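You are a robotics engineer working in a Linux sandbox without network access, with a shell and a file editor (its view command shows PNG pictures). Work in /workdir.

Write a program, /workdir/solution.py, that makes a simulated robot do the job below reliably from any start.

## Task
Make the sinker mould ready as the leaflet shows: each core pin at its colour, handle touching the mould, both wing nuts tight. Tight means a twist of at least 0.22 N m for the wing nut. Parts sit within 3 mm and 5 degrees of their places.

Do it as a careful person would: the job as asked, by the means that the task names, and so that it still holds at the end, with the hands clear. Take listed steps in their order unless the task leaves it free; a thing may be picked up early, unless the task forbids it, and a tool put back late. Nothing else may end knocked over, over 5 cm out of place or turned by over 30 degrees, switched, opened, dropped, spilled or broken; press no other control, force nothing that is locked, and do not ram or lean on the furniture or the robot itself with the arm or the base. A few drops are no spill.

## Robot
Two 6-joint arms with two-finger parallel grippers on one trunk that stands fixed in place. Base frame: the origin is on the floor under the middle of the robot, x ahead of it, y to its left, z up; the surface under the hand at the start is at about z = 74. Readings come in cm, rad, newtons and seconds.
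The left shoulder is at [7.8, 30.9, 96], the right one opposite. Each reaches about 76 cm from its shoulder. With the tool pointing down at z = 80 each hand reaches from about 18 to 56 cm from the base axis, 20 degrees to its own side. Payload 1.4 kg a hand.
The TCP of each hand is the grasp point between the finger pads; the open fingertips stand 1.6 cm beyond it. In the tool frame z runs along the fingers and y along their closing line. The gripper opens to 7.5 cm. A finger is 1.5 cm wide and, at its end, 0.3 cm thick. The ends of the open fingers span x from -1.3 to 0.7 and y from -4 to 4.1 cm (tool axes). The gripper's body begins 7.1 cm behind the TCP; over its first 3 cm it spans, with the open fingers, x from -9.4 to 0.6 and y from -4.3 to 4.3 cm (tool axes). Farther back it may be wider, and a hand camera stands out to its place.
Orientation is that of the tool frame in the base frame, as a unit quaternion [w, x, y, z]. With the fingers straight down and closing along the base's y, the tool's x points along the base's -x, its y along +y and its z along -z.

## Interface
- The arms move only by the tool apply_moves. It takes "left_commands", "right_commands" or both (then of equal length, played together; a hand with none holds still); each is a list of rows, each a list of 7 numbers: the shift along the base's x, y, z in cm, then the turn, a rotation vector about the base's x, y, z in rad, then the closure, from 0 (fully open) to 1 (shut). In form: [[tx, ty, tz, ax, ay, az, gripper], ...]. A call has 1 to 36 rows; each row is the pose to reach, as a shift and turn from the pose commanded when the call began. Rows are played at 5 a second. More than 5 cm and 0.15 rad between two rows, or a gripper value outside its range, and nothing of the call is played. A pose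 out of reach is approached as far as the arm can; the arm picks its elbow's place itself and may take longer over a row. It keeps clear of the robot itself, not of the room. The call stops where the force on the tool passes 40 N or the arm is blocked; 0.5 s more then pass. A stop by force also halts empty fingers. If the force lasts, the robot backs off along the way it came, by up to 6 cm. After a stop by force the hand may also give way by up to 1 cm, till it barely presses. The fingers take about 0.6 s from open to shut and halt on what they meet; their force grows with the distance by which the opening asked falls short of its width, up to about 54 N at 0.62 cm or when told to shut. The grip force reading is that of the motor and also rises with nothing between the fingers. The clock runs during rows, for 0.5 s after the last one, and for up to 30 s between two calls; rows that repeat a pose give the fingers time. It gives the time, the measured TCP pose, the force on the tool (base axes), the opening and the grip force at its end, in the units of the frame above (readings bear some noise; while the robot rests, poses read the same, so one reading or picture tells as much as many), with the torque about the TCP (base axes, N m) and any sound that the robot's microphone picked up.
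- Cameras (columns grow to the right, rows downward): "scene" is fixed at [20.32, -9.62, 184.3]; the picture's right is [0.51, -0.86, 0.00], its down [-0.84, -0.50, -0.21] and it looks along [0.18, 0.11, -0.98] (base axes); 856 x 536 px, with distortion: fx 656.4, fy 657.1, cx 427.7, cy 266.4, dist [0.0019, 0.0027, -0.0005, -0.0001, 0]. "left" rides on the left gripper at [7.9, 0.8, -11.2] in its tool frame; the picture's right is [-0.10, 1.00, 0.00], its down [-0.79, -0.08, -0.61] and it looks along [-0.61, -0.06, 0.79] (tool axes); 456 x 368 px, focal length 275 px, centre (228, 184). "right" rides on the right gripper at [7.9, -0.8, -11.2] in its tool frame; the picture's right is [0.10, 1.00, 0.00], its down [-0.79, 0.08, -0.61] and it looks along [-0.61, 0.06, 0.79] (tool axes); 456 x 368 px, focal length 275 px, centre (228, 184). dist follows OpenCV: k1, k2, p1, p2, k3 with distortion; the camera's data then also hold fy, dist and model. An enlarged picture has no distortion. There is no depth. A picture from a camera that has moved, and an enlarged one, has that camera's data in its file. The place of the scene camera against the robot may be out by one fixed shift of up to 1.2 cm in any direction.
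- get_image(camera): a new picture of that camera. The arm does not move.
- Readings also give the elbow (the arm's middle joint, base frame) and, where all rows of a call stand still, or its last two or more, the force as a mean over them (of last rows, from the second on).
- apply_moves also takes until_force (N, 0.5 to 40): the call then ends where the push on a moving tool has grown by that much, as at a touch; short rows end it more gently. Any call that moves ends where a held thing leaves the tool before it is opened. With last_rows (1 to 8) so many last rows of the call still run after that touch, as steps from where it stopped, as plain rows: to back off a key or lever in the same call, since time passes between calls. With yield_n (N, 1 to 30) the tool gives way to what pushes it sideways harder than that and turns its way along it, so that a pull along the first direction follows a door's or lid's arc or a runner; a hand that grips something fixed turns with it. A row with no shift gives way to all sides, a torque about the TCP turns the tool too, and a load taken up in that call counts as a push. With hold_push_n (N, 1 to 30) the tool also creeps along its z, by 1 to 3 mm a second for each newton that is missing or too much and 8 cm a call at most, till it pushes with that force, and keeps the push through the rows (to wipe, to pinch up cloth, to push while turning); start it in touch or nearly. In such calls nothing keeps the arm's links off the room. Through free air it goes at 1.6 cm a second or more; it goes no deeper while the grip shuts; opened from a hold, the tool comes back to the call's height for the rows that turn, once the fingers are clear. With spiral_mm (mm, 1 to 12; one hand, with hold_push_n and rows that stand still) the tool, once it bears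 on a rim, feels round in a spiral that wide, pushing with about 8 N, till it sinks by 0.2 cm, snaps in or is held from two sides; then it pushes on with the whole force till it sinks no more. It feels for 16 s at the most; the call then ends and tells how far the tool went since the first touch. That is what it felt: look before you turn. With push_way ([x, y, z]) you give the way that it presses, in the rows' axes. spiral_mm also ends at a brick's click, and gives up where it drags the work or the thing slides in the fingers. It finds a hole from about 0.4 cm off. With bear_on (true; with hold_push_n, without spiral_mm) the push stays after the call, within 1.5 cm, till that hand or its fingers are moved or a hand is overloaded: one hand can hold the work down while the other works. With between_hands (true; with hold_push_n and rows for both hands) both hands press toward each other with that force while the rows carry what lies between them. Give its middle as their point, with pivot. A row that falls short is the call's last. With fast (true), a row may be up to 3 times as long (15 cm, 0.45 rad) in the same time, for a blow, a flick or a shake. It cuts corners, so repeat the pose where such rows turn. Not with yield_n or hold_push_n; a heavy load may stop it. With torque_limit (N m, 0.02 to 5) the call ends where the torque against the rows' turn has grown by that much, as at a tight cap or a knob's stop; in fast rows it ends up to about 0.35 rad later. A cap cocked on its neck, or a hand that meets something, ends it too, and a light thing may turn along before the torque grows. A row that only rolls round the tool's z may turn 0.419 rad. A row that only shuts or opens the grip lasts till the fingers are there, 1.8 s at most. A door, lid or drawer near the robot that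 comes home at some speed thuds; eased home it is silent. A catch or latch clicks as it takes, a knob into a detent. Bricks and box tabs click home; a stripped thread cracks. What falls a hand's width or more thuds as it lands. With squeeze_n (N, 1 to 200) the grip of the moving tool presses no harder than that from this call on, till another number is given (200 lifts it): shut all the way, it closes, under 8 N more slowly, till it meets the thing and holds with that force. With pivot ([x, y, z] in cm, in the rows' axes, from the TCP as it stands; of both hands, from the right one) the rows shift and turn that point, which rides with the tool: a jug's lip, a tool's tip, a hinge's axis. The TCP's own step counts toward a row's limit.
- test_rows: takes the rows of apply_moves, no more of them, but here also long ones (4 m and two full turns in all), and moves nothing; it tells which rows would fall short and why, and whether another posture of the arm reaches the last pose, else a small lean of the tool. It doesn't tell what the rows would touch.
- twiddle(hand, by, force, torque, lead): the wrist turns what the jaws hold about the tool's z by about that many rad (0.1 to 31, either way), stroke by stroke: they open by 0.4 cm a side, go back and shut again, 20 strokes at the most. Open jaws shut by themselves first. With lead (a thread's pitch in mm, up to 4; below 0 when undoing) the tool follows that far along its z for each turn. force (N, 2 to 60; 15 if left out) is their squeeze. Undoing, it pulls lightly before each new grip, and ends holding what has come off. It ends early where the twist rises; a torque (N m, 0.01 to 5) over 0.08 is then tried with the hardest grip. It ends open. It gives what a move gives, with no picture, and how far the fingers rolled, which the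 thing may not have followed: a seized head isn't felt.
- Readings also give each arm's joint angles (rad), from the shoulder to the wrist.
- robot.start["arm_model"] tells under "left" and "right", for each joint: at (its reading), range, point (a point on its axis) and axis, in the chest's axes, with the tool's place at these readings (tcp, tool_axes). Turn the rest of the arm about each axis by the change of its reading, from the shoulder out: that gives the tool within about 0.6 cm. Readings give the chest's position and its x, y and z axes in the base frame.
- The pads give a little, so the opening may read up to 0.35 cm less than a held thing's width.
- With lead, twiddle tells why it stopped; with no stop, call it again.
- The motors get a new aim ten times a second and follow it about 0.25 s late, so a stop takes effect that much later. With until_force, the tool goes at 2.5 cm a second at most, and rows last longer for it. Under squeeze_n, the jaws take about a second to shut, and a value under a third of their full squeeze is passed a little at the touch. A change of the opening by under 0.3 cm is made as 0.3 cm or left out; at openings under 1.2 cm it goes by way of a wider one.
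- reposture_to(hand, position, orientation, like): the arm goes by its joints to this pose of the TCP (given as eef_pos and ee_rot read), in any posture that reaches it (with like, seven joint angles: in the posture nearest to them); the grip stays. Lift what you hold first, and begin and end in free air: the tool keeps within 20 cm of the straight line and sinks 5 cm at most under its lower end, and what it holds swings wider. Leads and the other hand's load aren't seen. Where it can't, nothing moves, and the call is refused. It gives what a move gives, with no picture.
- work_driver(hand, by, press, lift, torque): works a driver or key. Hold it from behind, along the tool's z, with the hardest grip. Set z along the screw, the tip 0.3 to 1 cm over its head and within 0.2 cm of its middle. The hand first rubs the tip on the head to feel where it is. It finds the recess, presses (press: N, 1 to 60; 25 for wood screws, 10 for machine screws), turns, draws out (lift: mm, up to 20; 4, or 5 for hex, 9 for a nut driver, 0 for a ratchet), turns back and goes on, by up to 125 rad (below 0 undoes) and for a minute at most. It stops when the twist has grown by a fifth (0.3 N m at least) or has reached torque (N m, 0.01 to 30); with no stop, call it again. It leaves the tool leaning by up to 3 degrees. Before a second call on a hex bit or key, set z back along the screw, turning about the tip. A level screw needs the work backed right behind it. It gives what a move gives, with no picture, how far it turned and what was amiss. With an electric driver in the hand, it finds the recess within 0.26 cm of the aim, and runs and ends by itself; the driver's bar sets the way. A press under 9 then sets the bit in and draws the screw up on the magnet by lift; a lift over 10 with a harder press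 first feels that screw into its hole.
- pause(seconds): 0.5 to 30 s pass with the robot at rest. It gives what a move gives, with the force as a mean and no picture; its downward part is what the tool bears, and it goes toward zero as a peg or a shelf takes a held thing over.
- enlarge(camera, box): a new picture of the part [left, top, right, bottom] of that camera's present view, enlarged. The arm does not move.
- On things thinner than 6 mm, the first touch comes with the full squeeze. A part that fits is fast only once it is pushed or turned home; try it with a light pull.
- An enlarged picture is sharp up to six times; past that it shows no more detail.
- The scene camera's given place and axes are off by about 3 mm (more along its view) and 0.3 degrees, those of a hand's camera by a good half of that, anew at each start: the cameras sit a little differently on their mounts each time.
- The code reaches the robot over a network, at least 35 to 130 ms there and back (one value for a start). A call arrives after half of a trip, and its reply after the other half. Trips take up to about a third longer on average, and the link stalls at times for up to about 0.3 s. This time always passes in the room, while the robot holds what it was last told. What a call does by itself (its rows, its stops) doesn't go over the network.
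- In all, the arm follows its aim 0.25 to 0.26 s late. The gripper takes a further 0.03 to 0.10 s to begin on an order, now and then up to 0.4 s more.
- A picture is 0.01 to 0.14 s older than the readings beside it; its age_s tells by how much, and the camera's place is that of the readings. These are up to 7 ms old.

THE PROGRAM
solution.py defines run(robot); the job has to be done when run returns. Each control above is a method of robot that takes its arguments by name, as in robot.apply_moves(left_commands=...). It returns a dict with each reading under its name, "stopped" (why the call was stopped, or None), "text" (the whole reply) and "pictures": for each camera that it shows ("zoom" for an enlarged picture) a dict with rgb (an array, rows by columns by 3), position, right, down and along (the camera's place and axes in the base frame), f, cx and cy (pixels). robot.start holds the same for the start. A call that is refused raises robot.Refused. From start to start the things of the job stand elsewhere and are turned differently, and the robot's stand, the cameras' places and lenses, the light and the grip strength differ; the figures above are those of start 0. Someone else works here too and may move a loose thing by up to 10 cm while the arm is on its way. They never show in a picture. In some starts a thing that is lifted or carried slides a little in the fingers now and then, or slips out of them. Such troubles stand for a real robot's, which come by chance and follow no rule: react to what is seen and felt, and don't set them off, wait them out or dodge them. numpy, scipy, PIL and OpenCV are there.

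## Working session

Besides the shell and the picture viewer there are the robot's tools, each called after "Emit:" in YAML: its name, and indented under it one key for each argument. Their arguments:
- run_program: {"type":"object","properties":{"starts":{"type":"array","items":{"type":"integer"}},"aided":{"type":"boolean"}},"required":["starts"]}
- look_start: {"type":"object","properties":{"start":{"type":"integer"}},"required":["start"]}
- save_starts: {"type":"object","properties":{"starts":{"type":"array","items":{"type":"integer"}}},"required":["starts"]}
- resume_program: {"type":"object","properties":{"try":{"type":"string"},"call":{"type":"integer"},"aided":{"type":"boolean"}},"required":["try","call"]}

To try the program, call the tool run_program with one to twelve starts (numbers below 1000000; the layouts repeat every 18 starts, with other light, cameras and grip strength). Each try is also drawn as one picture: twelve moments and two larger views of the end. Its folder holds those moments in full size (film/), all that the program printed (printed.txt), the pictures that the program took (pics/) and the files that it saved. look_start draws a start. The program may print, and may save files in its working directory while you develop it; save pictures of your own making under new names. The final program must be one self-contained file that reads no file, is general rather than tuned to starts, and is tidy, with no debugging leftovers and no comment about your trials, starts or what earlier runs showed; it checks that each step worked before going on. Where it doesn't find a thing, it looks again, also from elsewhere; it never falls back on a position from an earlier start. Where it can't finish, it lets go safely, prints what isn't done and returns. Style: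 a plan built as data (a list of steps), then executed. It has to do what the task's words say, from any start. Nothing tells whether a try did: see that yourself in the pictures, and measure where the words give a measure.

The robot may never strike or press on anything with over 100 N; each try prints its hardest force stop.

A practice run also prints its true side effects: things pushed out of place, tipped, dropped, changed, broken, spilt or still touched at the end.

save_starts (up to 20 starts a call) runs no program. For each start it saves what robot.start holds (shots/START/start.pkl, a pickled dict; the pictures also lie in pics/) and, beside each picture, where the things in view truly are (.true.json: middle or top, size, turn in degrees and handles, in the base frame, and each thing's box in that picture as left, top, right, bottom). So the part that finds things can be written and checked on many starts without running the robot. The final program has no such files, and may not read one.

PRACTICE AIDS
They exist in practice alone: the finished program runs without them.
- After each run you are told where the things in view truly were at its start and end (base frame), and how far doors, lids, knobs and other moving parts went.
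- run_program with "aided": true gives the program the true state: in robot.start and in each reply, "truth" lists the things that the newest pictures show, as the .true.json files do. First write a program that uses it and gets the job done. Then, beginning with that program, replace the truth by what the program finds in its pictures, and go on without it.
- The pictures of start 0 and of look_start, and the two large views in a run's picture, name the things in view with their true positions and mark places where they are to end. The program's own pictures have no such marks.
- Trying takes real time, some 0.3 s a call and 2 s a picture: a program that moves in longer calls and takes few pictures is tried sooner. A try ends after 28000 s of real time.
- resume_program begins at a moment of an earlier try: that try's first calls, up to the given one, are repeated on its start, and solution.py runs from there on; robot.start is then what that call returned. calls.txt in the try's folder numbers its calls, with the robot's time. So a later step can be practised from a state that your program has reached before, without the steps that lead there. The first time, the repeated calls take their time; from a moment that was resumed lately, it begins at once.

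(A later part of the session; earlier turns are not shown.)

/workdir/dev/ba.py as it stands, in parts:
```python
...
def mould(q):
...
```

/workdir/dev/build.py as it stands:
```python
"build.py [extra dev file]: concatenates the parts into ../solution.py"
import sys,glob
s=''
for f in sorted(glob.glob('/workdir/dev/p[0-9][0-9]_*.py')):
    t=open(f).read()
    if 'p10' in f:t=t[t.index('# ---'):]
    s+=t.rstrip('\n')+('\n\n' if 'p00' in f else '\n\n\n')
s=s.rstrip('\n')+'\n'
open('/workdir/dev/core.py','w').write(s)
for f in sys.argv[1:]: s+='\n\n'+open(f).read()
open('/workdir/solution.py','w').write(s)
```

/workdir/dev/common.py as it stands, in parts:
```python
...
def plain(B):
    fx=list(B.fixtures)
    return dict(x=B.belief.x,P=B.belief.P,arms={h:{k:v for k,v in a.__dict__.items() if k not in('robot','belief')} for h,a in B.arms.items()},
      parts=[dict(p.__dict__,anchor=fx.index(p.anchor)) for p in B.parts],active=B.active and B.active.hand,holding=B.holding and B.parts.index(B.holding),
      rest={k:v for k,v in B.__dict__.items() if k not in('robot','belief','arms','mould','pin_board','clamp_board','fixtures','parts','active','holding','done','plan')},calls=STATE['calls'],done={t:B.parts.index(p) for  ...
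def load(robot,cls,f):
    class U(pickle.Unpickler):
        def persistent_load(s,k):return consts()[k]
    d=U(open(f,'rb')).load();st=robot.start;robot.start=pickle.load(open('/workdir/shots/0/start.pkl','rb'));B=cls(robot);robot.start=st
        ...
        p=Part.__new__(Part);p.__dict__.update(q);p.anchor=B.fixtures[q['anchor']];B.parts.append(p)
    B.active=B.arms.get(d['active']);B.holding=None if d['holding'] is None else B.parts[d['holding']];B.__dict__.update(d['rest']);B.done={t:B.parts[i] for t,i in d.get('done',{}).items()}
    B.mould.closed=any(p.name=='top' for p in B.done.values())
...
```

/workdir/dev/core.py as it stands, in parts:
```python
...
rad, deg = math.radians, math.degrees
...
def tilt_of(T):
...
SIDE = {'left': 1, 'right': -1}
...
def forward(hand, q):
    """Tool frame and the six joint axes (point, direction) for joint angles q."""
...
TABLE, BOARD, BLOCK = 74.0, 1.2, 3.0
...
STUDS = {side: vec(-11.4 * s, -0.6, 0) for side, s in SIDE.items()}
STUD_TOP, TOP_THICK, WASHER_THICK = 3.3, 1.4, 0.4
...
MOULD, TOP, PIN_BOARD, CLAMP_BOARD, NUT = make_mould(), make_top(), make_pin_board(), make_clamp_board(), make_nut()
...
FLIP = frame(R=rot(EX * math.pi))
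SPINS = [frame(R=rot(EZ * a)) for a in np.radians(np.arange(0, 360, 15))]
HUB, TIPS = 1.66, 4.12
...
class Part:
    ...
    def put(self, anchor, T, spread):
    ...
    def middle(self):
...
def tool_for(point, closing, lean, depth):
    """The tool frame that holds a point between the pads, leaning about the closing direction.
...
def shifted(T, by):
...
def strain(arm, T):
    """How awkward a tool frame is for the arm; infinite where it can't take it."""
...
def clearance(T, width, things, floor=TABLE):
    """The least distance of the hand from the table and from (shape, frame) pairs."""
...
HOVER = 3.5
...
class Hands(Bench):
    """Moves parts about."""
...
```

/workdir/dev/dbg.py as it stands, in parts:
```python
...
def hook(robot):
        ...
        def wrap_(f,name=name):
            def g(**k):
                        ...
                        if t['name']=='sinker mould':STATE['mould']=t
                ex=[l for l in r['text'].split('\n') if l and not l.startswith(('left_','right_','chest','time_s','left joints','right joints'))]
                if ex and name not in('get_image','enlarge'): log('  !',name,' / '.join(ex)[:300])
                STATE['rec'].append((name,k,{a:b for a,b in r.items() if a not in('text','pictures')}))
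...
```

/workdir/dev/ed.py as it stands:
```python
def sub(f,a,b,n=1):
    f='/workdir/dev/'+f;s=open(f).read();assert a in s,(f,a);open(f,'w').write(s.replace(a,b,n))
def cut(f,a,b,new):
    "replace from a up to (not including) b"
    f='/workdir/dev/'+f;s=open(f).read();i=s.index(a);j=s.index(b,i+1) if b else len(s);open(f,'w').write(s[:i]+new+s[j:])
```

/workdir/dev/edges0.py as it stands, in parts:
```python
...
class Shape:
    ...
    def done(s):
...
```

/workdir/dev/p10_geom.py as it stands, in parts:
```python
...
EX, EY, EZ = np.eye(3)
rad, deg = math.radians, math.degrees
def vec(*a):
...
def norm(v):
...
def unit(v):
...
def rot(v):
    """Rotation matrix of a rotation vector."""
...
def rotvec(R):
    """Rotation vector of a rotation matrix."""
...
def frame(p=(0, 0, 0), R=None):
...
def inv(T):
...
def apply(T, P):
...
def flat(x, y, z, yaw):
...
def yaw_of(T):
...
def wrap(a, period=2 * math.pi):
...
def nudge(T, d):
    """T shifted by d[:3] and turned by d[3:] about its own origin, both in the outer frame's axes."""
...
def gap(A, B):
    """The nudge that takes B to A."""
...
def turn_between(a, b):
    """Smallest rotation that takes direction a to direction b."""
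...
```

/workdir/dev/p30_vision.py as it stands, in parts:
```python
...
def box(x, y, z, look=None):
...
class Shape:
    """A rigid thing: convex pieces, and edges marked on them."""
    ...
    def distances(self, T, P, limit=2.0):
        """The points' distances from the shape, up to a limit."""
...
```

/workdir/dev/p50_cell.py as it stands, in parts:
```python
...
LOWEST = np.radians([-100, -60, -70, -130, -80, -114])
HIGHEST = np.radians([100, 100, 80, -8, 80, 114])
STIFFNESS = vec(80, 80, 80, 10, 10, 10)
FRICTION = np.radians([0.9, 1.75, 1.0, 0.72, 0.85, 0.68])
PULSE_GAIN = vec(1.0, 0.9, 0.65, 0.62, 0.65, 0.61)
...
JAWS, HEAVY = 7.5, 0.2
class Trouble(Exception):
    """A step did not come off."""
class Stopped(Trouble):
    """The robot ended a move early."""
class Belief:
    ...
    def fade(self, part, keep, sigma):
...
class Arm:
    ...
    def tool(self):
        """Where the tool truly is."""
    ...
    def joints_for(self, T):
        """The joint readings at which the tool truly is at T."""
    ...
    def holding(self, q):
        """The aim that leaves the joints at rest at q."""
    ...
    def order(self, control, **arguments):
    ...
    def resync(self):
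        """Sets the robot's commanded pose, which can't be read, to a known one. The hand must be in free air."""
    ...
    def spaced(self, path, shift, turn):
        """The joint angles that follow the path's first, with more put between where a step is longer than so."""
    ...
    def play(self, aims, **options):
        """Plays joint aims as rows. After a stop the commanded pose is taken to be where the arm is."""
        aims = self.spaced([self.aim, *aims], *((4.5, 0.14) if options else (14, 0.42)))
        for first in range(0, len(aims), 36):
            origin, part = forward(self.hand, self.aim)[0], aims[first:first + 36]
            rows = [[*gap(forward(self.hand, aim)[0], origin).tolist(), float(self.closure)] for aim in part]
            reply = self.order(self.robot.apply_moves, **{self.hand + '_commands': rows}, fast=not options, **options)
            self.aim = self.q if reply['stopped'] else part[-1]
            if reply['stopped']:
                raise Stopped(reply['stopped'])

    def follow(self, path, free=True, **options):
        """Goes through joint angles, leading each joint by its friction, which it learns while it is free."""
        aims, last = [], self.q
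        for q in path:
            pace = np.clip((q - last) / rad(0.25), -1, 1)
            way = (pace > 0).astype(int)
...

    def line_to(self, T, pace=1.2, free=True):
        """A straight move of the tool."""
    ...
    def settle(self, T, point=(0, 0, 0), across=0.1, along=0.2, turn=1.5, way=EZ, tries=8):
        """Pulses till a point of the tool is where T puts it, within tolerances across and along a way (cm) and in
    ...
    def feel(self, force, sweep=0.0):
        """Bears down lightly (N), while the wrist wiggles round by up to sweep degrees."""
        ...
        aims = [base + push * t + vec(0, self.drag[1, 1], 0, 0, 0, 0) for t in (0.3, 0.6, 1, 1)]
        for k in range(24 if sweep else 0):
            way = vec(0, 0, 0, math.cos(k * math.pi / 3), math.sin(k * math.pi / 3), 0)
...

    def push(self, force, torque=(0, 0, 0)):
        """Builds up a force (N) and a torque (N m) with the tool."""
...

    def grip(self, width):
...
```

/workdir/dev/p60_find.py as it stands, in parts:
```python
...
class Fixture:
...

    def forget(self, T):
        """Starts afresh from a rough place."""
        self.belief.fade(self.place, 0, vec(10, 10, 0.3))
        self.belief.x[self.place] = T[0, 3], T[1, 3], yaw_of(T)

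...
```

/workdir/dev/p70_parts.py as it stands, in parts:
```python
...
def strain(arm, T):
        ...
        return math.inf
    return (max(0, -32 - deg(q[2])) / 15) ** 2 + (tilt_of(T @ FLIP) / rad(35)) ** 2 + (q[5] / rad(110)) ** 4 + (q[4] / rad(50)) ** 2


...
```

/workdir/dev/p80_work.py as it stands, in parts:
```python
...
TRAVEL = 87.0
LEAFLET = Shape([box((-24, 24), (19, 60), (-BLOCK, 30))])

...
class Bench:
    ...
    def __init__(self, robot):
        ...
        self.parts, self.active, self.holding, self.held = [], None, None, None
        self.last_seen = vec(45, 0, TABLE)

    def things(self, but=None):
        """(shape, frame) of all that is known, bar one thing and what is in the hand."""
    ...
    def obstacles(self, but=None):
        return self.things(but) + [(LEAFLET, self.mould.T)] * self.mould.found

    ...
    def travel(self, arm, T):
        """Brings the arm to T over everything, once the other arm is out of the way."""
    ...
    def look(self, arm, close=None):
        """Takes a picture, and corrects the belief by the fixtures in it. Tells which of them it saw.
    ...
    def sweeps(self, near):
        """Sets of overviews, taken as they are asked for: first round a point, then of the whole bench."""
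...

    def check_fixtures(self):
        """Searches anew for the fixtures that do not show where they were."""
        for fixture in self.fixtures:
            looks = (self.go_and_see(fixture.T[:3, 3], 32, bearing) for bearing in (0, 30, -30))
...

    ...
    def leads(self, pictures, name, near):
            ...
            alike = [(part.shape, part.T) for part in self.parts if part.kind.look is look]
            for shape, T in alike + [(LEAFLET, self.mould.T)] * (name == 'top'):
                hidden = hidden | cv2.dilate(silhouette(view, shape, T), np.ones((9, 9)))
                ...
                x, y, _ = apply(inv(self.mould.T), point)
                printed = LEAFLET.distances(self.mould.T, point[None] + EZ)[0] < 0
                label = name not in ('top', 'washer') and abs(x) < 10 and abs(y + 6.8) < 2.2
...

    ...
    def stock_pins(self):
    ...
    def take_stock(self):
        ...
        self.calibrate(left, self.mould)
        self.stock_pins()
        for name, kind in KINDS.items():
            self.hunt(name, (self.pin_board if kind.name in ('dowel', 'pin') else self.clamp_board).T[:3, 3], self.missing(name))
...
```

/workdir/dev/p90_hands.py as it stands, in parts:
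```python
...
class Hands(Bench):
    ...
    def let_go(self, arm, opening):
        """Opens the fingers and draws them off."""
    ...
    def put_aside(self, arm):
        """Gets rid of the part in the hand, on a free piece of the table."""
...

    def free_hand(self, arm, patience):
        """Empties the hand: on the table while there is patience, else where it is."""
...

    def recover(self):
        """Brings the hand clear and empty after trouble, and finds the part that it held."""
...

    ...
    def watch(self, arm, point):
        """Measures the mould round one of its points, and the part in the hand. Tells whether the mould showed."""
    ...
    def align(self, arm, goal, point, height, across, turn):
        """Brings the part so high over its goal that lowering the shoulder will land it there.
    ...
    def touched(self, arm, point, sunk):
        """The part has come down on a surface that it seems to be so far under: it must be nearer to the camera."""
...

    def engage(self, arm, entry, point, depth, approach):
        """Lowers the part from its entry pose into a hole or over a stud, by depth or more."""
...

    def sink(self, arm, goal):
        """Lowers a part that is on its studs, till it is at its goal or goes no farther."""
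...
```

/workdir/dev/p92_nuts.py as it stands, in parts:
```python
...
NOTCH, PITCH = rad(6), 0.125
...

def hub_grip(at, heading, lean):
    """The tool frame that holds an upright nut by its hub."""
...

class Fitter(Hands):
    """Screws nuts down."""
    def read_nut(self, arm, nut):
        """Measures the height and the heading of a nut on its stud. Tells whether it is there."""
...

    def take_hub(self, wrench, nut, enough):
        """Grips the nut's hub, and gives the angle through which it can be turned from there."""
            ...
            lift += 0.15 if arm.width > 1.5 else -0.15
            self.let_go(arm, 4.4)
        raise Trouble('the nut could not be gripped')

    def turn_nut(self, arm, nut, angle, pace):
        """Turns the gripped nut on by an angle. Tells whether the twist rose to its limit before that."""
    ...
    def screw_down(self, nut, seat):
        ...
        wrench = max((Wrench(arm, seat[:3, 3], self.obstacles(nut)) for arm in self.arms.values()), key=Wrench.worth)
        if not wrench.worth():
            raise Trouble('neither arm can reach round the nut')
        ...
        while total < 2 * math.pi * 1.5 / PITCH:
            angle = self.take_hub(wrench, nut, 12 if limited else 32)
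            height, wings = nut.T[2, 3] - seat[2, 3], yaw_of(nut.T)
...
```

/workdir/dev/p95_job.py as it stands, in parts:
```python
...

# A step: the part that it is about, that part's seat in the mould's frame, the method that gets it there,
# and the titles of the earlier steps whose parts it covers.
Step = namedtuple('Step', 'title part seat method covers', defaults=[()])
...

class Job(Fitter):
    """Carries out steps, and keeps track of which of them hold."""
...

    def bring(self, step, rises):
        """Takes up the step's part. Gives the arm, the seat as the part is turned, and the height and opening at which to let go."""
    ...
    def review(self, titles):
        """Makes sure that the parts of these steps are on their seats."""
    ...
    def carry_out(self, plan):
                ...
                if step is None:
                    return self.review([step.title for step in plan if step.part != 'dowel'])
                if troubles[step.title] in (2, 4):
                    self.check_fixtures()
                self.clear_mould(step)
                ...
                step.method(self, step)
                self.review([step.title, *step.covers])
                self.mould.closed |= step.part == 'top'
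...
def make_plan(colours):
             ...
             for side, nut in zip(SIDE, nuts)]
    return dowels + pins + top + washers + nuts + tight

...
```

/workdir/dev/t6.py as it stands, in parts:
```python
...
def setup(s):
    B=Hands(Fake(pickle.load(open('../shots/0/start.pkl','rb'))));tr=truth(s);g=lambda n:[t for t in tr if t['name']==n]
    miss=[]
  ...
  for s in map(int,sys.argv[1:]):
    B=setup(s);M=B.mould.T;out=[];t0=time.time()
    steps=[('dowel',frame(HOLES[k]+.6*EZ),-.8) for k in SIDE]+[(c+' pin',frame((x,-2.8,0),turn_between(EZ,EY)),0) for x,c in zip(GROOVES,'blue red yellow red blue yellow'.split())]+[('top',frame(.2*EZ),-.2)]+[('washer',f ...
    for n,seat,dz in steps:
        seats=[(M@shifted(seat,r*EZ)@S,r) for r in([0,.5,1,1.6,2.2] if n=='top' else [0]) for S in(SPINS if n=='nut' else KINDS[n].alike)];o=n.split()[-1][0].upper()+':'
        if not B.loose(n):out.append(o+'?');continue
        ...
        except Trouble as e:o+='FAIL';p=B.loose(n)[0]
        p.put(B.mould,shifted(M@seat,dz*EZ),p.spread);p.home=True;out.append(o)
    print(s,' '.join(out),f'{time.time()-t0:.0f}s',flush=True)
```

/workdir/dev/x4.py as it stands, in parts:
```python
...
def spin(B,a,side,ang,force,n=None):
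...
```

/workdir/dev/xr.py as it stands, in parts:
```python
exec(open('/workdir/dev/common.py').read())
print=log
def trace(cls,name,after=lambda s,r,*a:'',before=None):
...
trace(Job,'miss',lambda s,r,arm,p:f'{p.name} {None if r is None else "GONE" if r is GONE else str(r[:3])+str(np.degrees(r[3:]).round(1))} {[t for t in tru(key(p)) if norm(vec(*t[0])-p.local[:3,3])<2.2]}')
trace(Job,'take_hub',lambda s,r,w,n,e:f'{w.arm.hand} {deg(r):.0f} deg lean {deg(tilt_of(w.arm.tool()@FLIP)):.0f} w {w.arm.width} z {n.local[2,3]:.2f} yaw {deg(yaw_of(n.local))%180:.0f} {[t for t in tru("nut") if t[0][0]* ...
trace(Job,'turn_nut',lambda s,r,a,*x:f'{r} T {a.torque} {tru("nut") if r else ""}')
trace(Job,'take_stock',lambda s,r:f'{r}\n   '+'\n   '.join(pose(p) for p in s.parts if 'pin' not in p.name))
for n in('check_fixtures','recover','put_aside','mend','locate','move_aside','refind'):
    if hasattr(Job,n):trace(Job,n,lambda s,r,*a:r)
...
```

```bash
cd /workdir/dev; cat > e.py <<'E'
from ed import *
f='p50_cell.py'
sub(f,"HIGHEST = np.radians([100, 100, 80, -8, 80, 114])\n","HIGHEST = np.radians([100, 100, 80, -8, 80, 114])\nSPARE = rad(3.5)\n")
cut(f,"        \"\"\"Plays joint aims as rows.","    def follow",'''        """Plays joint aims as rows. After a stop the commanded pose is taken to be where the arm is."""
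        aims = np.clip(aims, LOWEST - SPARE, HIGHEST + SPARE)
        aims = self.spaced([self.aim, *aims], *((4.5, 0.14) if options else (14, 0.42)))
        for first in range(0, len(aims), 36):
            origin, part = forward(self.hand, self.aim)[0], aims[first:first + 36]
            rows = [[*gap(forward(self.hand, aim)[0], origin).tolist(), float(self.closure)] for aim in part]
            reply = self.order(self.robot.apply_moves, **{self.hand + '_commands': rows}, fast=not options, **options)
            self.aim = self.q if reply['stopped'] else part[-1]
            if reply['stopped']:
                raise Stopped(reply['stopped'])
            if 'out of reach' in reply['text']:
                self.resync()
                raise Stopped('the %s arm fell short of its pose' % self.hand)

''')
cut(f,"        for k in range(24 if sweep","    def push",'''        for k in range(30 if sweep else 0):
            way = vec(0, 0, 0, math.cos(k * math.pi / 3), math.sin(k * math.pi / 3), 0)
            swing = way * rad(sweep) * min(1, k / 12) + np.clip(3 * way, -1, 1) * self.drag.mean(0)
            aims.append(aims[3] + swing * min(1, (30 - k) / 14))
        self.play(aims + [aims[3]] * 2)

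    def haul(self, T):
        """A level move against an unknown load: the aims lead the joints by as much as these have been lagging."""
        lead = np.zeros(6)
        for _ in range(int(norm(gap(T, self.tool())[:2])) + 8):
            way = gap(T, self.tool())
            if norm(way[:2]) < 0.4 or norm(self.force) > 28:
                break
            way[:2] *= min(1.0, 1.2 / norm(way[:2]))
            q = self.joints_for(nudge(self.tool(), way))
            self.play([self.aim + (q + lead - self.aim) * t for t in (0.35, 0.7, 1, 1)])
            lead += q - self.q
        self.play([(self.aim + self.q) / 2, self.q])

''')
f='p90_hands.py'
cut(f,"    def free_hand","    def recover",'''    def comes_up(self, arm):
        """Lifts the part in the hand. If it is caught on something, the hand goes back. Tells whether it came."""
        start, placed = arm.tool(), self.placed(arm)[:3, 3]
        if any(norm((placed - stud)[:2]) < 0.4 for stud in STUDS.values()) and placed[2] < STUD_TOP - 0.2:
            return False
        arm.line_to(shifted(start, HOVER * EZ), 0.5, free=False)
        if arm.tool()[2, 3] > start[2, 3] + HOVER - 1.5:
            return True
        arm.line_to(start, 0.5, free=False)
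        return False

    def free_hand(self, arm, patience):
        """Empties the hand: on the table while there is patience and the part comes along, else where it is."""
        if self.holding and arm.width > 0.4 * self.span and patience and self.comes_up(arm):
            arm.resync()
            self.put_aside(arm)
        else:
            self.let_go(arm, max(arm.width + 1.4 * (arm.closure == 1), (1 - arm.closure) * JAWS))

''')
cut(f,"    def engage","    def sink",'''    def lower(self, arm, top, bottom):
        """Lets the part come down to a height at which it may touch, and wiggles it on toward a lower one."""
        for force in (2, 3, 4):
            arm.feel(force)
            if self.placed(arm)[2, 3] < top + 0.15:
                break
        start = self.placed(arm)
        for _ in range(4):
            before = self.placed(arm)
            if before[2, 3] < bottom or norm(gap(before, start)[:2]) > 0.35:
                return
            arm.feel(2, 2.5)
            if before[2, 3] - self.placed(arm)[2, 3] < 0.1:
                return

    def engage(self, arm, entry, point, depth, approach):
        """Lowers the part from its entry pose into a hole or over a stud, by depth or more."""
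        for attempt in range(10):
            aside = 0.07 * (attempt > 2) * vec(math.cos(2.4 * attempt), math.sin(2.4 * attempt), 0)
            self.align(arm, shifted(entry, aside), point + aside, *approach)
            with contextlib.suppress(Stopped):
                self.lower(arm, entry[2, 3], entry[2, 3] - depth)
            self.watch(arm, point)
            miss = apply(self.placed(arm) @ inv(entry), point) - point
            sunk = entry[2, 3] - self.placed(arm)[2, 3]
            if sunk > depth - 0.15 and norm(miss[:2]) < 0.45:
                return
            if norm(miss[:2]) < 0.45:
                self.touched(arm, point, sunk)
            else:
                arm.line_to(shifted(arm.tool(), (max(sunk, 0) + 0.8) * EZ), 0.6, free=False)
        raise Trouble('the %s would not go on' % self.holding.name)

''')
f='p92_nuts.py'
cut(f,"def hub_grip","class Fitter",'''def nut_grip(at, heading, lean, tips):
    """The tool frame that holds an upright nut by its hub or across the tips of its wings."""
    return tool_for(at + (1.27 if tips else 0.7) * EZ, rot(EZ * heading)[:, 1], lean, 0.6 if tips else 0.42)


Stroke = namedtuple('Stroke', 'notches quarters lean')


class Wrench:
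    """The strokes that an arm can make round a stud. A stroke begins with the hand so many quarter turns from the wings."""

    def __init__(self, arm, at, things):
        self.arm, self.sweeps = arm, {}
        for lean in np.radians([0, 8, 15, 22, 28, 34, 40, 46]):
            grips = [nut_grip(at, k * NOTCH, lean, False) for k in range(60)]
            free = [strain(arm, T) < 3 + 4 * lean and clearance(T, 2.0, things) > 0.05 for T in grips]
            self.sweeps[lean] = [next(n for n in range(61) if n == 60 or not free[k - n]) - 1 for k in range(60)]

    def best(self, wings, enough=30):
        """The stroke from a heading of the wings that goes far enough, with an easy lean and by the hub if it can."""
        k = round(wings / NOTCH)
        strokes = [Stroke(sweeps[(k + 15 * quarters) % 60], quarters, lean) for lean, sweeps in self.sweeps.items() for quarters in range(4)]
        return max(strokes, key=lambda s: min(s.notches, enough) - 4 * abs(s.lean - rad(15)) - 2 * (s.quarters % 2))

    def worth(self):
        """The least number of notches to a stroke."""
        return min(self.best(k * NOTCH).notches for k in range(30))


''')
cut(f,"    def take_hub","    def turn_nut",'''    def take_hold(self, wrench, nut, enough):
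        """Grips the nut, and gives the angle through which it can be turned from there."""
        arm, lift = wrench.arm, 0.0
        for _ in range(6):
            wings = yaw_of(nut.T)
            stroke = wrench.best(wings, enough)
            tips = stroke.quarters % 2
            width, heading = TIPS if tips else HUB, wings + stroke.quarters * math.pi / 2
            arm.closure = 1 - (width + 2.7) / JAWS
            self.travel(arm, shifted(nut_grip(nut.T[:3, 3], heading, stroke.lean, tips), 2.2 * EZ))
            self.look(arm, (nut.middle(), 9))
            if not self.read_nut(arm, nut):
                raise Trouble('the nut is not on its stud')
            if abs(wrap(yaw_of(nut.T) - wings, math.pi)) > rad(6 if tips else 22):
                continue
            target = nut_grip(nut.T[:3, 3] + lift * EZ, heading, stroke.lean, tips)
            arm.line_to(shifted(target, 0.1 * EZ), 0.6)
            arm.settle(target, (0, 0, 1), 0.16, 0.14, 3)
            arm.grip(0)
            if -0.4 < arm.width - width < 0.2:
                return stroke.notches * NOTCH
            lift += 0.15 if arm.width > width else -0.15
            self.let_go(arm, width + 2.7)
        raise Trouble('the nut could not be gripped')

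''')
sub(f,"if not wrench.worth():","if wrench.worth() < 4:")
sub(f,"self.take_hub(wrench, nut, 12 if limited else 32)","self.take_hold(wrench, nut, 12 if limited else 30)")
sub(f,"            self.let_go(arm, 4.4)\n            total","            self.let_go(arm, arm.width + 2.8)\n            total")
f='p80_work.py'
sub(f,"        self.last_seen = vec(45, 0, TABLE)\n","        self.last_seen, self.origin = vec(45, 0, TABLE), flat(60, 0, self.mould.z, -math.pi / 2)\n")
sub(f,"[(LEAFLET, self.mould.T)] * self.mould.found","[(LEAFLET, self.origin)]")
sub(f,"[(LEAFLET, self.mould.T)] * (name","[(LEAFLET, self.origin)] * (name")
sub(f,"LEAFLET.distances(self.mould.T,","LEAFLET.distances(self.origin,")
sub(f,"        self.stock_pins()\n        for","        self.origin = self.mould.T\n        self.stock_pins()\n        for")
sub(f,"LEAFLET = Shape([box((-24, 24), (19, 60), (-BLOCK, 30))])","LEAFLET = Shape([box((-24, 24), (19, 60), (-BLOCK, 30))])  # Against the place where the mould stood at first.")
open('p93_slide.py','w').write('''# ---------------------------------------------------------------- sliding the mould

HANDY = 46.0  # How far ahead of the robot the mould is easy to work on.


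class Slider(Fitter):
    """Slides the mould over the table, one end at a time."""

    def lane(self, most):
        """How far, up to so much, the mould can come toward the robot without nearing anything."""
        outline = [(x, y, -2.5) for x in np.linspace(-15, 15, 21) for y in (-7.8, -3, 3.4) if y < -7 or abs(x) > 14]
        outline = apply(self.mould.T, outline)
        for way in np.arange(1.0, most + 1):
            for shape, T in self.things(self.mould):
                if shape.distances(T, outline - way * EX).min() < min(1.0, shape.distances(T, outline).min() - 0.1):
                    return way - 1
        return most

    def stance(self, point, depth, way, width):
        """The arm and the tool frame that best bring the fingertips to a point, and along a way from there."""
        frames = [tool_for(point, spin[:3, 1], rad(lean), depth) for spin in SPINS for lean in range(0, 51, 5)]
        options = [(max(strain(arm, shifted(T, by)) for by in (0 * way, way, 2 * EZ)), arm, T) for arm in self.arms.values() for T in frames]
        for cost, arm, T in sorted(options, key=lambda option: option[0]):
            if cost < math.inf and clearance(T, width, self.obstacles()) > 0.5:
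                return arm, T
        raise Trouble('neither arm can get at the mould')

    def pull(self, side, way):
        """Takes a stud between the fingers and draws it along."""
        stud = STUDS[side] + (STUD_TOP - 0.6) * EZ
        arm, T = self.stance(apply(self.mould.T, stud), 0.7, way, 3.4)
        grip, arm.closure = inv(self.mould.T) @ T, 1 - 3.4 / JAWS
        self.travel(arm, shifted(T, HOVER * EZ))
        if self.mould not in self.look(arm):
            raise Trouble('the mould is not where it was')
        arm.line_to(self.mould.T @ grip, 0.7)
        arm.settle(self.mould.T @ grip, (0, 0, 1), 0.2, 0.2, 3)
        arm.grip(0)
        if not 0.4 < arm.width < 1.1:
            raise Trouble('the fingers missed the stud')
        self.drag(arm, side, way, 0.0)
        self.let_go(arm, 3.4)

    def shove(self, side, way):
        """Sets the shut fingertips against the front of the block, near a stud, and pushes that along."""
        ahead = self.mould.T[:3, 1]
        arm, T = self.stance(apply(self.mould.T, (STUDS[side][0], -4.6, -1.0)), 0.3, way + 1.5 * ahead, 0)
        pose, arm.closure = inv(self.mould.T) @ T, 1.0
        self.travel(arm, shifted(T, 5 * EZ))
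        if self.mould not in self.look(arm):
            raise Trouble('the mould is not where it was')
        arm.line_to(self.mould.T @ pose, 0.7)
        arm.settle(self.mould.T @ pose, (0, 0, 1), 0.3, 0.25, 3)
        self.drag(arm, side, way, clearance(arm.tool(), 0, [(Shape([MOULD.solids[0]] + TOP.solids), self.mould.T)], 0))
        arm.line_to(shifted(arm.tool(), -ahead), 0.5, free=False)
        arm.line_to(shifted(arm.tool(), 5 * EZ), 0.8, free=False)
        arm.resync()

    def drag(self, arm, side, way, play):
        """Moves the hand that bears on one end of the mould after so much play. The mould turns about its other end."""
        start, pivot = shifted(arm.tool(), play * unit(way)), frame(apply(self.mould.T, -STUDS[side] * EX - 2 * EY))
        lever = apply(self.mould.T, STUDS[side]) - pivot[:3, 3]
        try:
            arm.haul(shifted(start, way))
        finally:
            moved = lever + gap(arm.tool(), start)[:3] * (1, 1, 0)
            turn = flat(*(moved - norm(lever) * unit(moved))[:2], 0, rotvec(turn_between(lever, moved))[2])
            self.mould.forget(pivot @ turn @ inv(pivot) @ self.mould.T, vec(0.6, 0.6, rad(3)))

    def slide_to(self, goal, method):
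        """Brings both studs within a centimetre or so of their places at a goal frame. Tells whether that came off."""
        for part in self.parts:
            if not part.home:
                part.put(self.pin_board if part.anchor is self.mould else part.anchor, part.T, part.spread)
        for _ in range(8):
            ways = {side: apply(goal, stud) - apply(self.mould.T, stud) for side, stud in STUDS.items()}
            ways = {side: goal[:3, 1] * (goal[:3, 1] @ way) for side, way in ways.items()}
            other, side = sorted(ways, key=lambda side: norm(ways[side]))
            if norm(ways[side]) < 1.2:
                return True
            try:
                method(side, unit(ways[side]) * min(norm(ways[side]), norm(ways[side]) - norm(ways[other]) + 5))
            except Trouble as trouble:
                print('sliding the mould: %s' % trouble)
                self.recover()
            self.check_fixtures([self.mould])
        return False
''')
f='p60_find.py'
sub(f,'''    def forget(self, T):
        """Starts afresh from a rough place."""
        self.belief.fade(self.place, 0, vec(10, 10, 0.3))''','''    def forget(self, T, sigma=vec(10, 10, 0.3)):
        """Starts afresh from a rough place."""
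        self.belief.fade(self.place, 0, sigma)''')
f='p80_work.py'
sub(f,'''    def check_fixtures(self):
        """Searches anew for the fixtures that do not show where they were."""
        for fixture in self.fixtures:''','''    def check_fixtures(self, fixtures):
        """Searches anew for those of the fixtures that do not show where they were."""
        for fixture in fixtures:''')
f='p95_job.py'
sub(f,"class Job(Fitter)","class Job(Slider)")
sub(f,"self.check_fixtures()","self.check_fixtures(self.fixtures)")
E
python e.py; sed -n '/^class Shape/,/^def /p' p30_vision.py; sed -n '/^def flat/,/^def /p;/^def turn_between/,/^def /p' p10_geom.py
```

```text
class Shape:
    """A rigid thing: convex pieces, and edges marked on them."""

    def __init__(self, solids, marks=()):
        self.solids, self.marks = solids, np.array(marks).reshape(-1, 21)
        self.points = np.vstack([s.points for s in solids])
        self.radius = np.linalg.norm(self.points, axis=1).max()

    def blocks(self, T, eye, P, grow):
        ray = (P - eye) @ T[:3, :3]
        far, eye = np.linalg.norm(ray, axis=1), apply(inv(T), eye)
        return np.any([s.blocks(eye, ray / far[:, None], far - 0.05, grow) for s in self.solids], axis=0)

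    def distances(self, T, P, limit=2.0):
        """The points' distances from the shape, up to a limit."""
        P, result = apply(inv(T), P), np.full(len(P), limit)
        for s in self.solids:
            near = ((P - s.middle) ** 2).sum(1) < (s.radius + limit) ** 2
            if near.any():
                result[near] = np.minimum(result[near], s.distance(P[near]))
        return result


class View:
    """A picture, with the camera's frame in whatever frame the fit is made."""

    def __init__(self, picture, camera):
        self.rgb, self.f, self.centre = picture['rgb'], picture['f'], vec(picture['cx'], picture['cy'])
        self.camera = camera
        self.size = vec(*self.rgb.shape[1::-1])
        c = cv2.GaussianBlur(self.rgb.astype(np.float32), (0, 0), 0.8)
        r, g, b = cv2.split(c)
        wood = float(np.clip(np.median((g[::8, ::8] + 1) / (b[::8, ::8] + 1)), 1.3, 2.0))
        self.channels = [r, g, b, 1.5 * (g - wood * b), np.maximum(np.maximum(r, g), b) - np.minimum(np.minimum(r, g), b)]

    def moved(self, camera):
        other = copy.copy(self)
        other.camera = camera
        return other

    def project(self, P):
        X = apply(inv(self.camera), P)
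        return self.centre + self.f * X[..., :2] / np.maximum(X[..., 2:], 0.1)

    def ray(self, pixel):
        pixel = np.asarray(pixel, float)
        return np.concatenate([(pixel - self.centre) / self.f, np.ones(pixel.shape[:-1] + (1,))], -1) @ self.camera[:3, :3].T

    def on_level(self, pixel, z):
        ray, eye = self.ray(pixel), self.camera[:3, 3]
        return eye + ray * (z - eye[2]) / np.minimum(ray[..., 2:], -1e-3)

    def inside(self, pixel, margin=3):
        return ((pixel > margin) & (pixel < self.size - margin)).all(-1)

    def feature(self, look):
        return sum(float(w) * c for w, c in zip(look, self.channels))

    def sample(self, pixel):
        """The channels at an array (a, b, 2) of picture points."""
        at = (pixel - 0.5).astype(np.float32)
        return np.stack([cv2.remap(c, at, None, cv2.INTER_LINEAR, borderMode=cv2.BORDER_REPLICATE) for c in self.channels], -1)


def outline(view, solid, T, spacing=4.0):
def flat(x, y, z, yaw):
    return frame((x, y, z), rot(EZ * yaw))


def yaw_of(T):
def turn_between(a, b):
    """Smallest rotation that takes direction a to direction b."""
    w = np.cross(a, b)
    return rot(unit(w) * math.atan2(norm(w), float(np.dot(a, b))))
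```

```bash
cd /workdir/dev; cat > e.py <<'E'
from ed import *
f='p93_slide.py'
cut(f,"    def lane","    def stance",'''    def lane(self, most):
        """How far, up to so much, the mould can come toward the robot without nearing anything."""
        rim = [(x, y, -2.5) for x in np.linspace(-15, 15, 21) for y in (-7.8, -3, 3.4) if y < -7 or abs(x) > 14]
        for shape, T in self.things(self.mould):
            rooms = [shape.distances(T, apply(self.mould.T, rim - way * EY)).min() for way in np.arange(0, most + 1)]
            most = min([most] + [way - 1 for way, room in enumerate(rooms) if room < min(1.0, rooms[0] - 0.1)])
        return most

''')
cut(f,"    def slide_to",None,'''    def slide_mould(self, goal, way, method):
        """Slides the mould along a way till both studs are about level with their places at a goal. Tells whether they are."""
        for part in self.parts:
            if part.anchor is self.mould and not part.home:
                part.put(self.pin_board, part.T, part.spread)
        for _ in range(8):
            left = {side: way @ (apply(goal, stud) - apply(self.mould.T, stud)) for side, stud in STUDS.items()}
            other, side = sorted(left, key=left.get)
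            if left[side] < 1.2:
                return True
            try:
                method(side, way * min(left[side], left[side] - left[other] + 5))
            except Trouble as trouble:
                print('sliding the mould: %s' % trouble)
                self.recover()
            self.check_fixtures([self.mould])
        return False
''')
f='p95_job.py'
sub(f,"    def bring(",'''    def draw_near(self, step):
        """Slides the mould to where the arms work well, as far as the table before it is free."""
        toward, way = -self.mould.T[:3, 1], self.lane(self.mould.T[0, 3] - HANDY)
        if way > 2.5:
            self.slide_mould(shifted(self.mould.T, way * toward), toward, self.pull)
        self.done[step.title] = self.mould

    def put_back(self, step):
        away = self.origin[:3, 1]
        if not self.slide_mould(shifted(self.origin, -1.5 * away), away, self.shove):
            raise Trouble('the mould would not slide back')
        self.done[step.title] = self.mould

    def bring(''')
sub(f,"if step.part != 'dowel'])","if step.part not in (None, 'dowel')])")
sub(f,"self.review([step.title, *step.covers])","self.review([step.title, *step.covers] if step.part else [])")
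sub(f,"    return dowels + pins + top + washers + nuts + tight","""    near = [Step('mould within reach for the ' + parts, None, None, Job.draw_near) for parts in ('dowels', 'pins')]
    back = Step('mould back in its place', None, None, Job.put_back)
    return [near[0], *dowels, near[1], *pins, *top, *washers, *nuts, *tight, back]""")
sub(f,"# A step: the part that it is about, that part's seat","# A step: the part that it is about, if any, that part's seat")
sub('xr.py',"'take_hub'","'take_hold'")
sub('xr.py',"for n in('check_fixtures',","""trace(Job,'drag',lambda s,r,arm,side,way,play:f'{arm.hand} {side} {way} play {play:.1f} lean {deg(tilt_of(arm.tool()@FLIP)):.0f} -> {s.mould.T[:2,3]} {deg(yaw_of(s.mould.T)):.0f} F {arm.force}')
trace(Job,'check_fixtures',lambda s,r,*a:f'{s.mould.T[:2,3]} {deg(yaw_of(s.mould.T)):.1f} {STATE["mould"]["centre"]} {STATE["mould"]["yaw"]}')
for n in('lane','comes_up',""")
sub('common.py',"done={t:B.parts.index(p) for","done={t:B.parts.index(p) if p in B.parts else -1 for")
sub('common.py',"B.done={t:B.parts[i] for","B.done={t:B.parts[i] if i>=0 else B.mould for")
sub('dbg.py',"ex=[l for l in r['text'].split('\\n') if l and not l.startswith(('left_',","ex=[l for l in r['text'].split('\\n') if l and not l.startswith(('stops so far','left_',")
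sub('S',"'take_hub'","'take_hold','drag'")
sub('t6.py',"B=setup(s);M=B.mould.T;out=[];t0=time.time()","""B=setup(s);B.origin=B.mould.T;out=[];t0=time.time();way=B.lane(B.mould.T[0,3]-HANDY);out.append(f'({B.mould.T[0,3]:.0f},{B.mould.T[1,3]:.0f}) way {way:.0f}')
    def draw():
        way=B.lane(B.mould.T[0,3]-HANDY)
        if way>2.5:
            for p in B.parts:
                if not p.home:p.put(B.pin_board,p.T,p.spread)
            for side in SIDE:
                try:a,T=B.stance(apply(B.mould.T,STUDS[side]+2.7*EZ),.7,-5*B.mould.T[:3,1],3.4);out.append(f'p{a.hand[0]}{strain(a,T):.0f}({deg(tilt_of(T@FLIP)):.0f})')
                except Trouble:out.append('pFAIL')
            B.mould.forget(shifted(B.mould.T,-way*B.mould.T[:3,1]));out.append(f'drew {way:.0f}')
    draw()""")
sub('t6.py',"    for n,seat,dz in steps:\n","    for i,(n,seat,dz) in enumerate(steps):\n        if i==2:draw()\n        M=B.mould.T\n")
sub('t6.py',"B=Hands(","B=Job(")
sub('t6.py',"p.home=True;out.append(o)","p.home=True;out.append(o*(n[-3:]!='pin' or 'FAIL' in o or '>' in o))")
sub('t6.py',"    print(s,' '.join(out)","""    for side in SIDE:out.append('w%d'%max(Wrench(a,apply(M,STUDS[side]+1.8*EZ),B.obstacles()[:1]).worth() for a in B.arms.values()))
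    B.mould.forget(shifted(B.origin,-6.5*B.origin[:3,1]))
    for side in SIDE:
        try:a,T=B.stance(apply(B.mould.T,(STUDS[side][0],-4.6,-1)),.3,6.5*B.mould.T[:3,1],0);out.append(f's{a.hand[0]}{strain(a,T):.0f}({deg(tilt_of(T@FLIP)):.0f})')
        except Trouble:out.append('sFAIL')
    print(s,' '.join(filter(None,out))""")
E
python e.py; python build.py xr.py; (./r t6.py 0 1 2 3 4 5 6 7 8 > /tmp/a.txt 2>&1 & ./r t6.py 9 10 11 12 13 14 15 16 17 > /tmp/b.txt 2>&1; wait); cat /tmp/a.txt /tmp/b.txt
```

```text
0 (49,-4) way 3 pl0(10) pr0(0) drew 3 D:l0(8,8) D:l2(36,36) T:r1(8,8)h0.7 W:r1(24,24) W:r0(0,0) N:r2(24,24) N:r12(14,50)t>r1(0,0) w24 w23 sl0(0) sr0(5) 6s
1 (51,6) way 3 pl0(5) pr0(15) drew 3 D:l0(0,0) D:l1(24,24) T:r3(21,21)h1.2 W:r4(36,36) W:r0(8,8) N:r4(36,36) N:r4(25,0)t>r5(25,37)t>r1(8,8) w24 w23 sl0(0) sr0(0) 31s
2 (51,-6) way 5 pl0(20) pr0(5) drew 5 D:l0(16,16) D:l2(36,36) T:r1(0,0)h0.7 W:r1(24,24) W:r0(0,0) N:r2(24,24) N:r5(17,17)t>r1(0,0) w24 w24 sl0(5) sr0(5) 10s
3 (46,-6) way 0 D:l0(16,16) D:l2(36,36) T:r3(8,8)h1.2 W:r1(24,24) W:r0(0,0) N:r2(24,24) N:r5(6,31)t>r1(0,0) w24 w24 sl0(0) sr0(5) 7s
4 (46,-6) way 0 D:l0(16,16) D:l2(36,36) T:r3(8,8)h1.2 W:r1(24,24) W:r0(0,0) N:r2(24,24) N:r1(0,0) w23 w24 sl0(5) sr0(0) 5s
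5 (49,-6) way 3 pl0(10) pr0(0) drew 3 D:l0(8,8) D:? T:r1(0,0)h0.7 W:r1(24,24) W:r0(0,0) N:r2(24,24) N:r2(8,8) w24 w24 sl0(0) sr0(5) 5s
6 (55,0) way 9 pl0(20) pr0(20) drew 9 D:l0(0,0) D:l1(30,30) T:r3(8,8)h1.2 W:r2(30,30) W:r0(0,0) N:r2(30,30) N:r2(8,8) w24 w24 sl0(0) sr0(5) 4s
7 (52,-0) way 6 pl0(10) pr0(15) drew 6 D:l2(30,30) D:l2(36,36) T:r3(14,14)h1.2 W:r1(24,24) W:r0(0,0) N:r2(24,24) N:r1(0,0) w23 w24 sl0(0) sr0(0) 4s
8 (57,4) way 11 pl0(20) pr1(25) drew 11 D:l2(24,24) D:l3(36,36) T:r2(0,0)h-3.0>l1(0,0)h0.7 W:r3(36,36) W:r0(0,0) N:r4(36,36) N:r4(16,8)t>r5(36,26)t>r1(0,0) w24 w23 sl0(5) sr0(15) 27s
9 (53,-3) way 7 pl0(15) pr0(10) drew 7 D:l0(8,8) D:l2(36,36) T:r1(8,8)h0.7 W:r1(24,24) W:r0(0,0) N:r2(24,24) N:r1(0,0) w24 w23 sl0(5) sr0(0) 5s
10 (51,-5) way 5 pl0(15) pr0(5) drew 5 D:l0(8,8) D:l2(36,36) T:r3(8,8)h1.2 W:r1(24,24) W:r0(0,0) N:r2(24,24) N:r1(0,0) w24 w24 sl0(0) sr0(5) 6s
11 (53,-5) way 7 pl0(15) pr0(10) drew 7 D:l0(8,8) D:l2(36,36) T:r2(0,0)h0.7 W:r1(16,16) W:r0(0,0) N:r2(16,16) N:r1(0,0) w24 w24 sl0(5) sr0(0) 5s
12 (58,-0) way 12 pl1(25) pr1(25) drew 12 D:l2(30,30) D:r5(42,42) T:r3(8,8)h1.2 W:r2(30,30) W:r0(0,0) N:r3(30,30) N:r4(13,15)t>r1(0,0) w25 w24 sl0(15) sr0(15) 11s
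13 (64,-11) way 18 pl2(45) pr1(30) drew 18 D:l1(16,16) D:l7(46,46) T:l5(28,28)h1.2 W:l1(8,8) W:l8(46,46) N:r1(8,8) N:r1(24,24) w23 w24 sl1(35) sr1(30) 15s
14 (50,-4) way 3 pl0(10) pr0(5) drew 3 D:l0(8,8) D:l3(36,36) T:r1(8,8)h0.7 W:r1(24,24) W:r0(0,0) N:r2(24,24) N:r3(8,0)t>r1(0,0) w24 w24 sl0(5) sr0(0) 9s
15 (57,1) way 7 pl1(25) pr1(25) drew 7 D:l0(16,16) D:l2(30,30) pl0(5) pr0(10) drew 4 T:r4(16,16)h1.2 W:r2(30,30) W:r0(8,8) N:r3(30,30) N:r11(12,50)t>r1(0,0) w24 w23 sl0(15) sr0(15) 6s
16 (47,1) way 1 D:l0(8,8) D:r2(30,30) T:r1(16,16)h0.2 W:r2(30,30) W:r0(0,0) N:r7(26,37)t>l1(0,0) N:r3(24,0)t>r5(36,26)t>r1(0,0) w24 w23 sl0(0) sr0(5) 23s
17 (48,6) way 2 D:l1(24,24) D:l6(42,42) T:r2(30,30)h0.2 W:l2(36,36) W:r0(8,8) N:r3(0,0)>l1(0,0) N:r5(30,32)t>r1(0,0) w23 w23 sl0(0) sr0(5) 12s
```

```bash
cd /workdir/dev; cat > e.py <<'E'
from ed import *
sub('p70_parts.py',"(max(0, -32 - deg(q[2])) / 15) ** 2","(max(0, -25 - deg(q[2])) / 17) ** 2")
E
python e.py; python build.py xr.py; ./r t6.py 12 17 0
```

```text
12 (58,-0) way 12 pl1(25) pr1(25) drew 12 D:l2(30,30) D:r6(42,42) T:r3(14,14)h1.2 W:r2(30,30) W:r0(0,0) N:r3(30,30) N:r4(13,15)t>r1(0,0) w25 w24 sl0(20) sr0(15) 11s
17 (48,6) way 2 D:l1(24,24) D:l6(42,42) T:r3(30,30)h0.2 W:l3(36,36) W:r0(8,8) N:r3(0,0)>l1(0,0) N:r5(30,32)t>r1(8,8) w23 w23 sl0(0) sr0(5) 12s
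0 (49,-4) way 3 pl0(15) pr0(5) drew 3 D:l0(8,8) D:l2(36,36) T:r1(8,8)h0.7 W:r1(24,24) W:r0(0,0) N:r2(24,24) N:r12(14,50)t>r1(0,0) w24 w23 sl0(0) sr0(5) 7s
```

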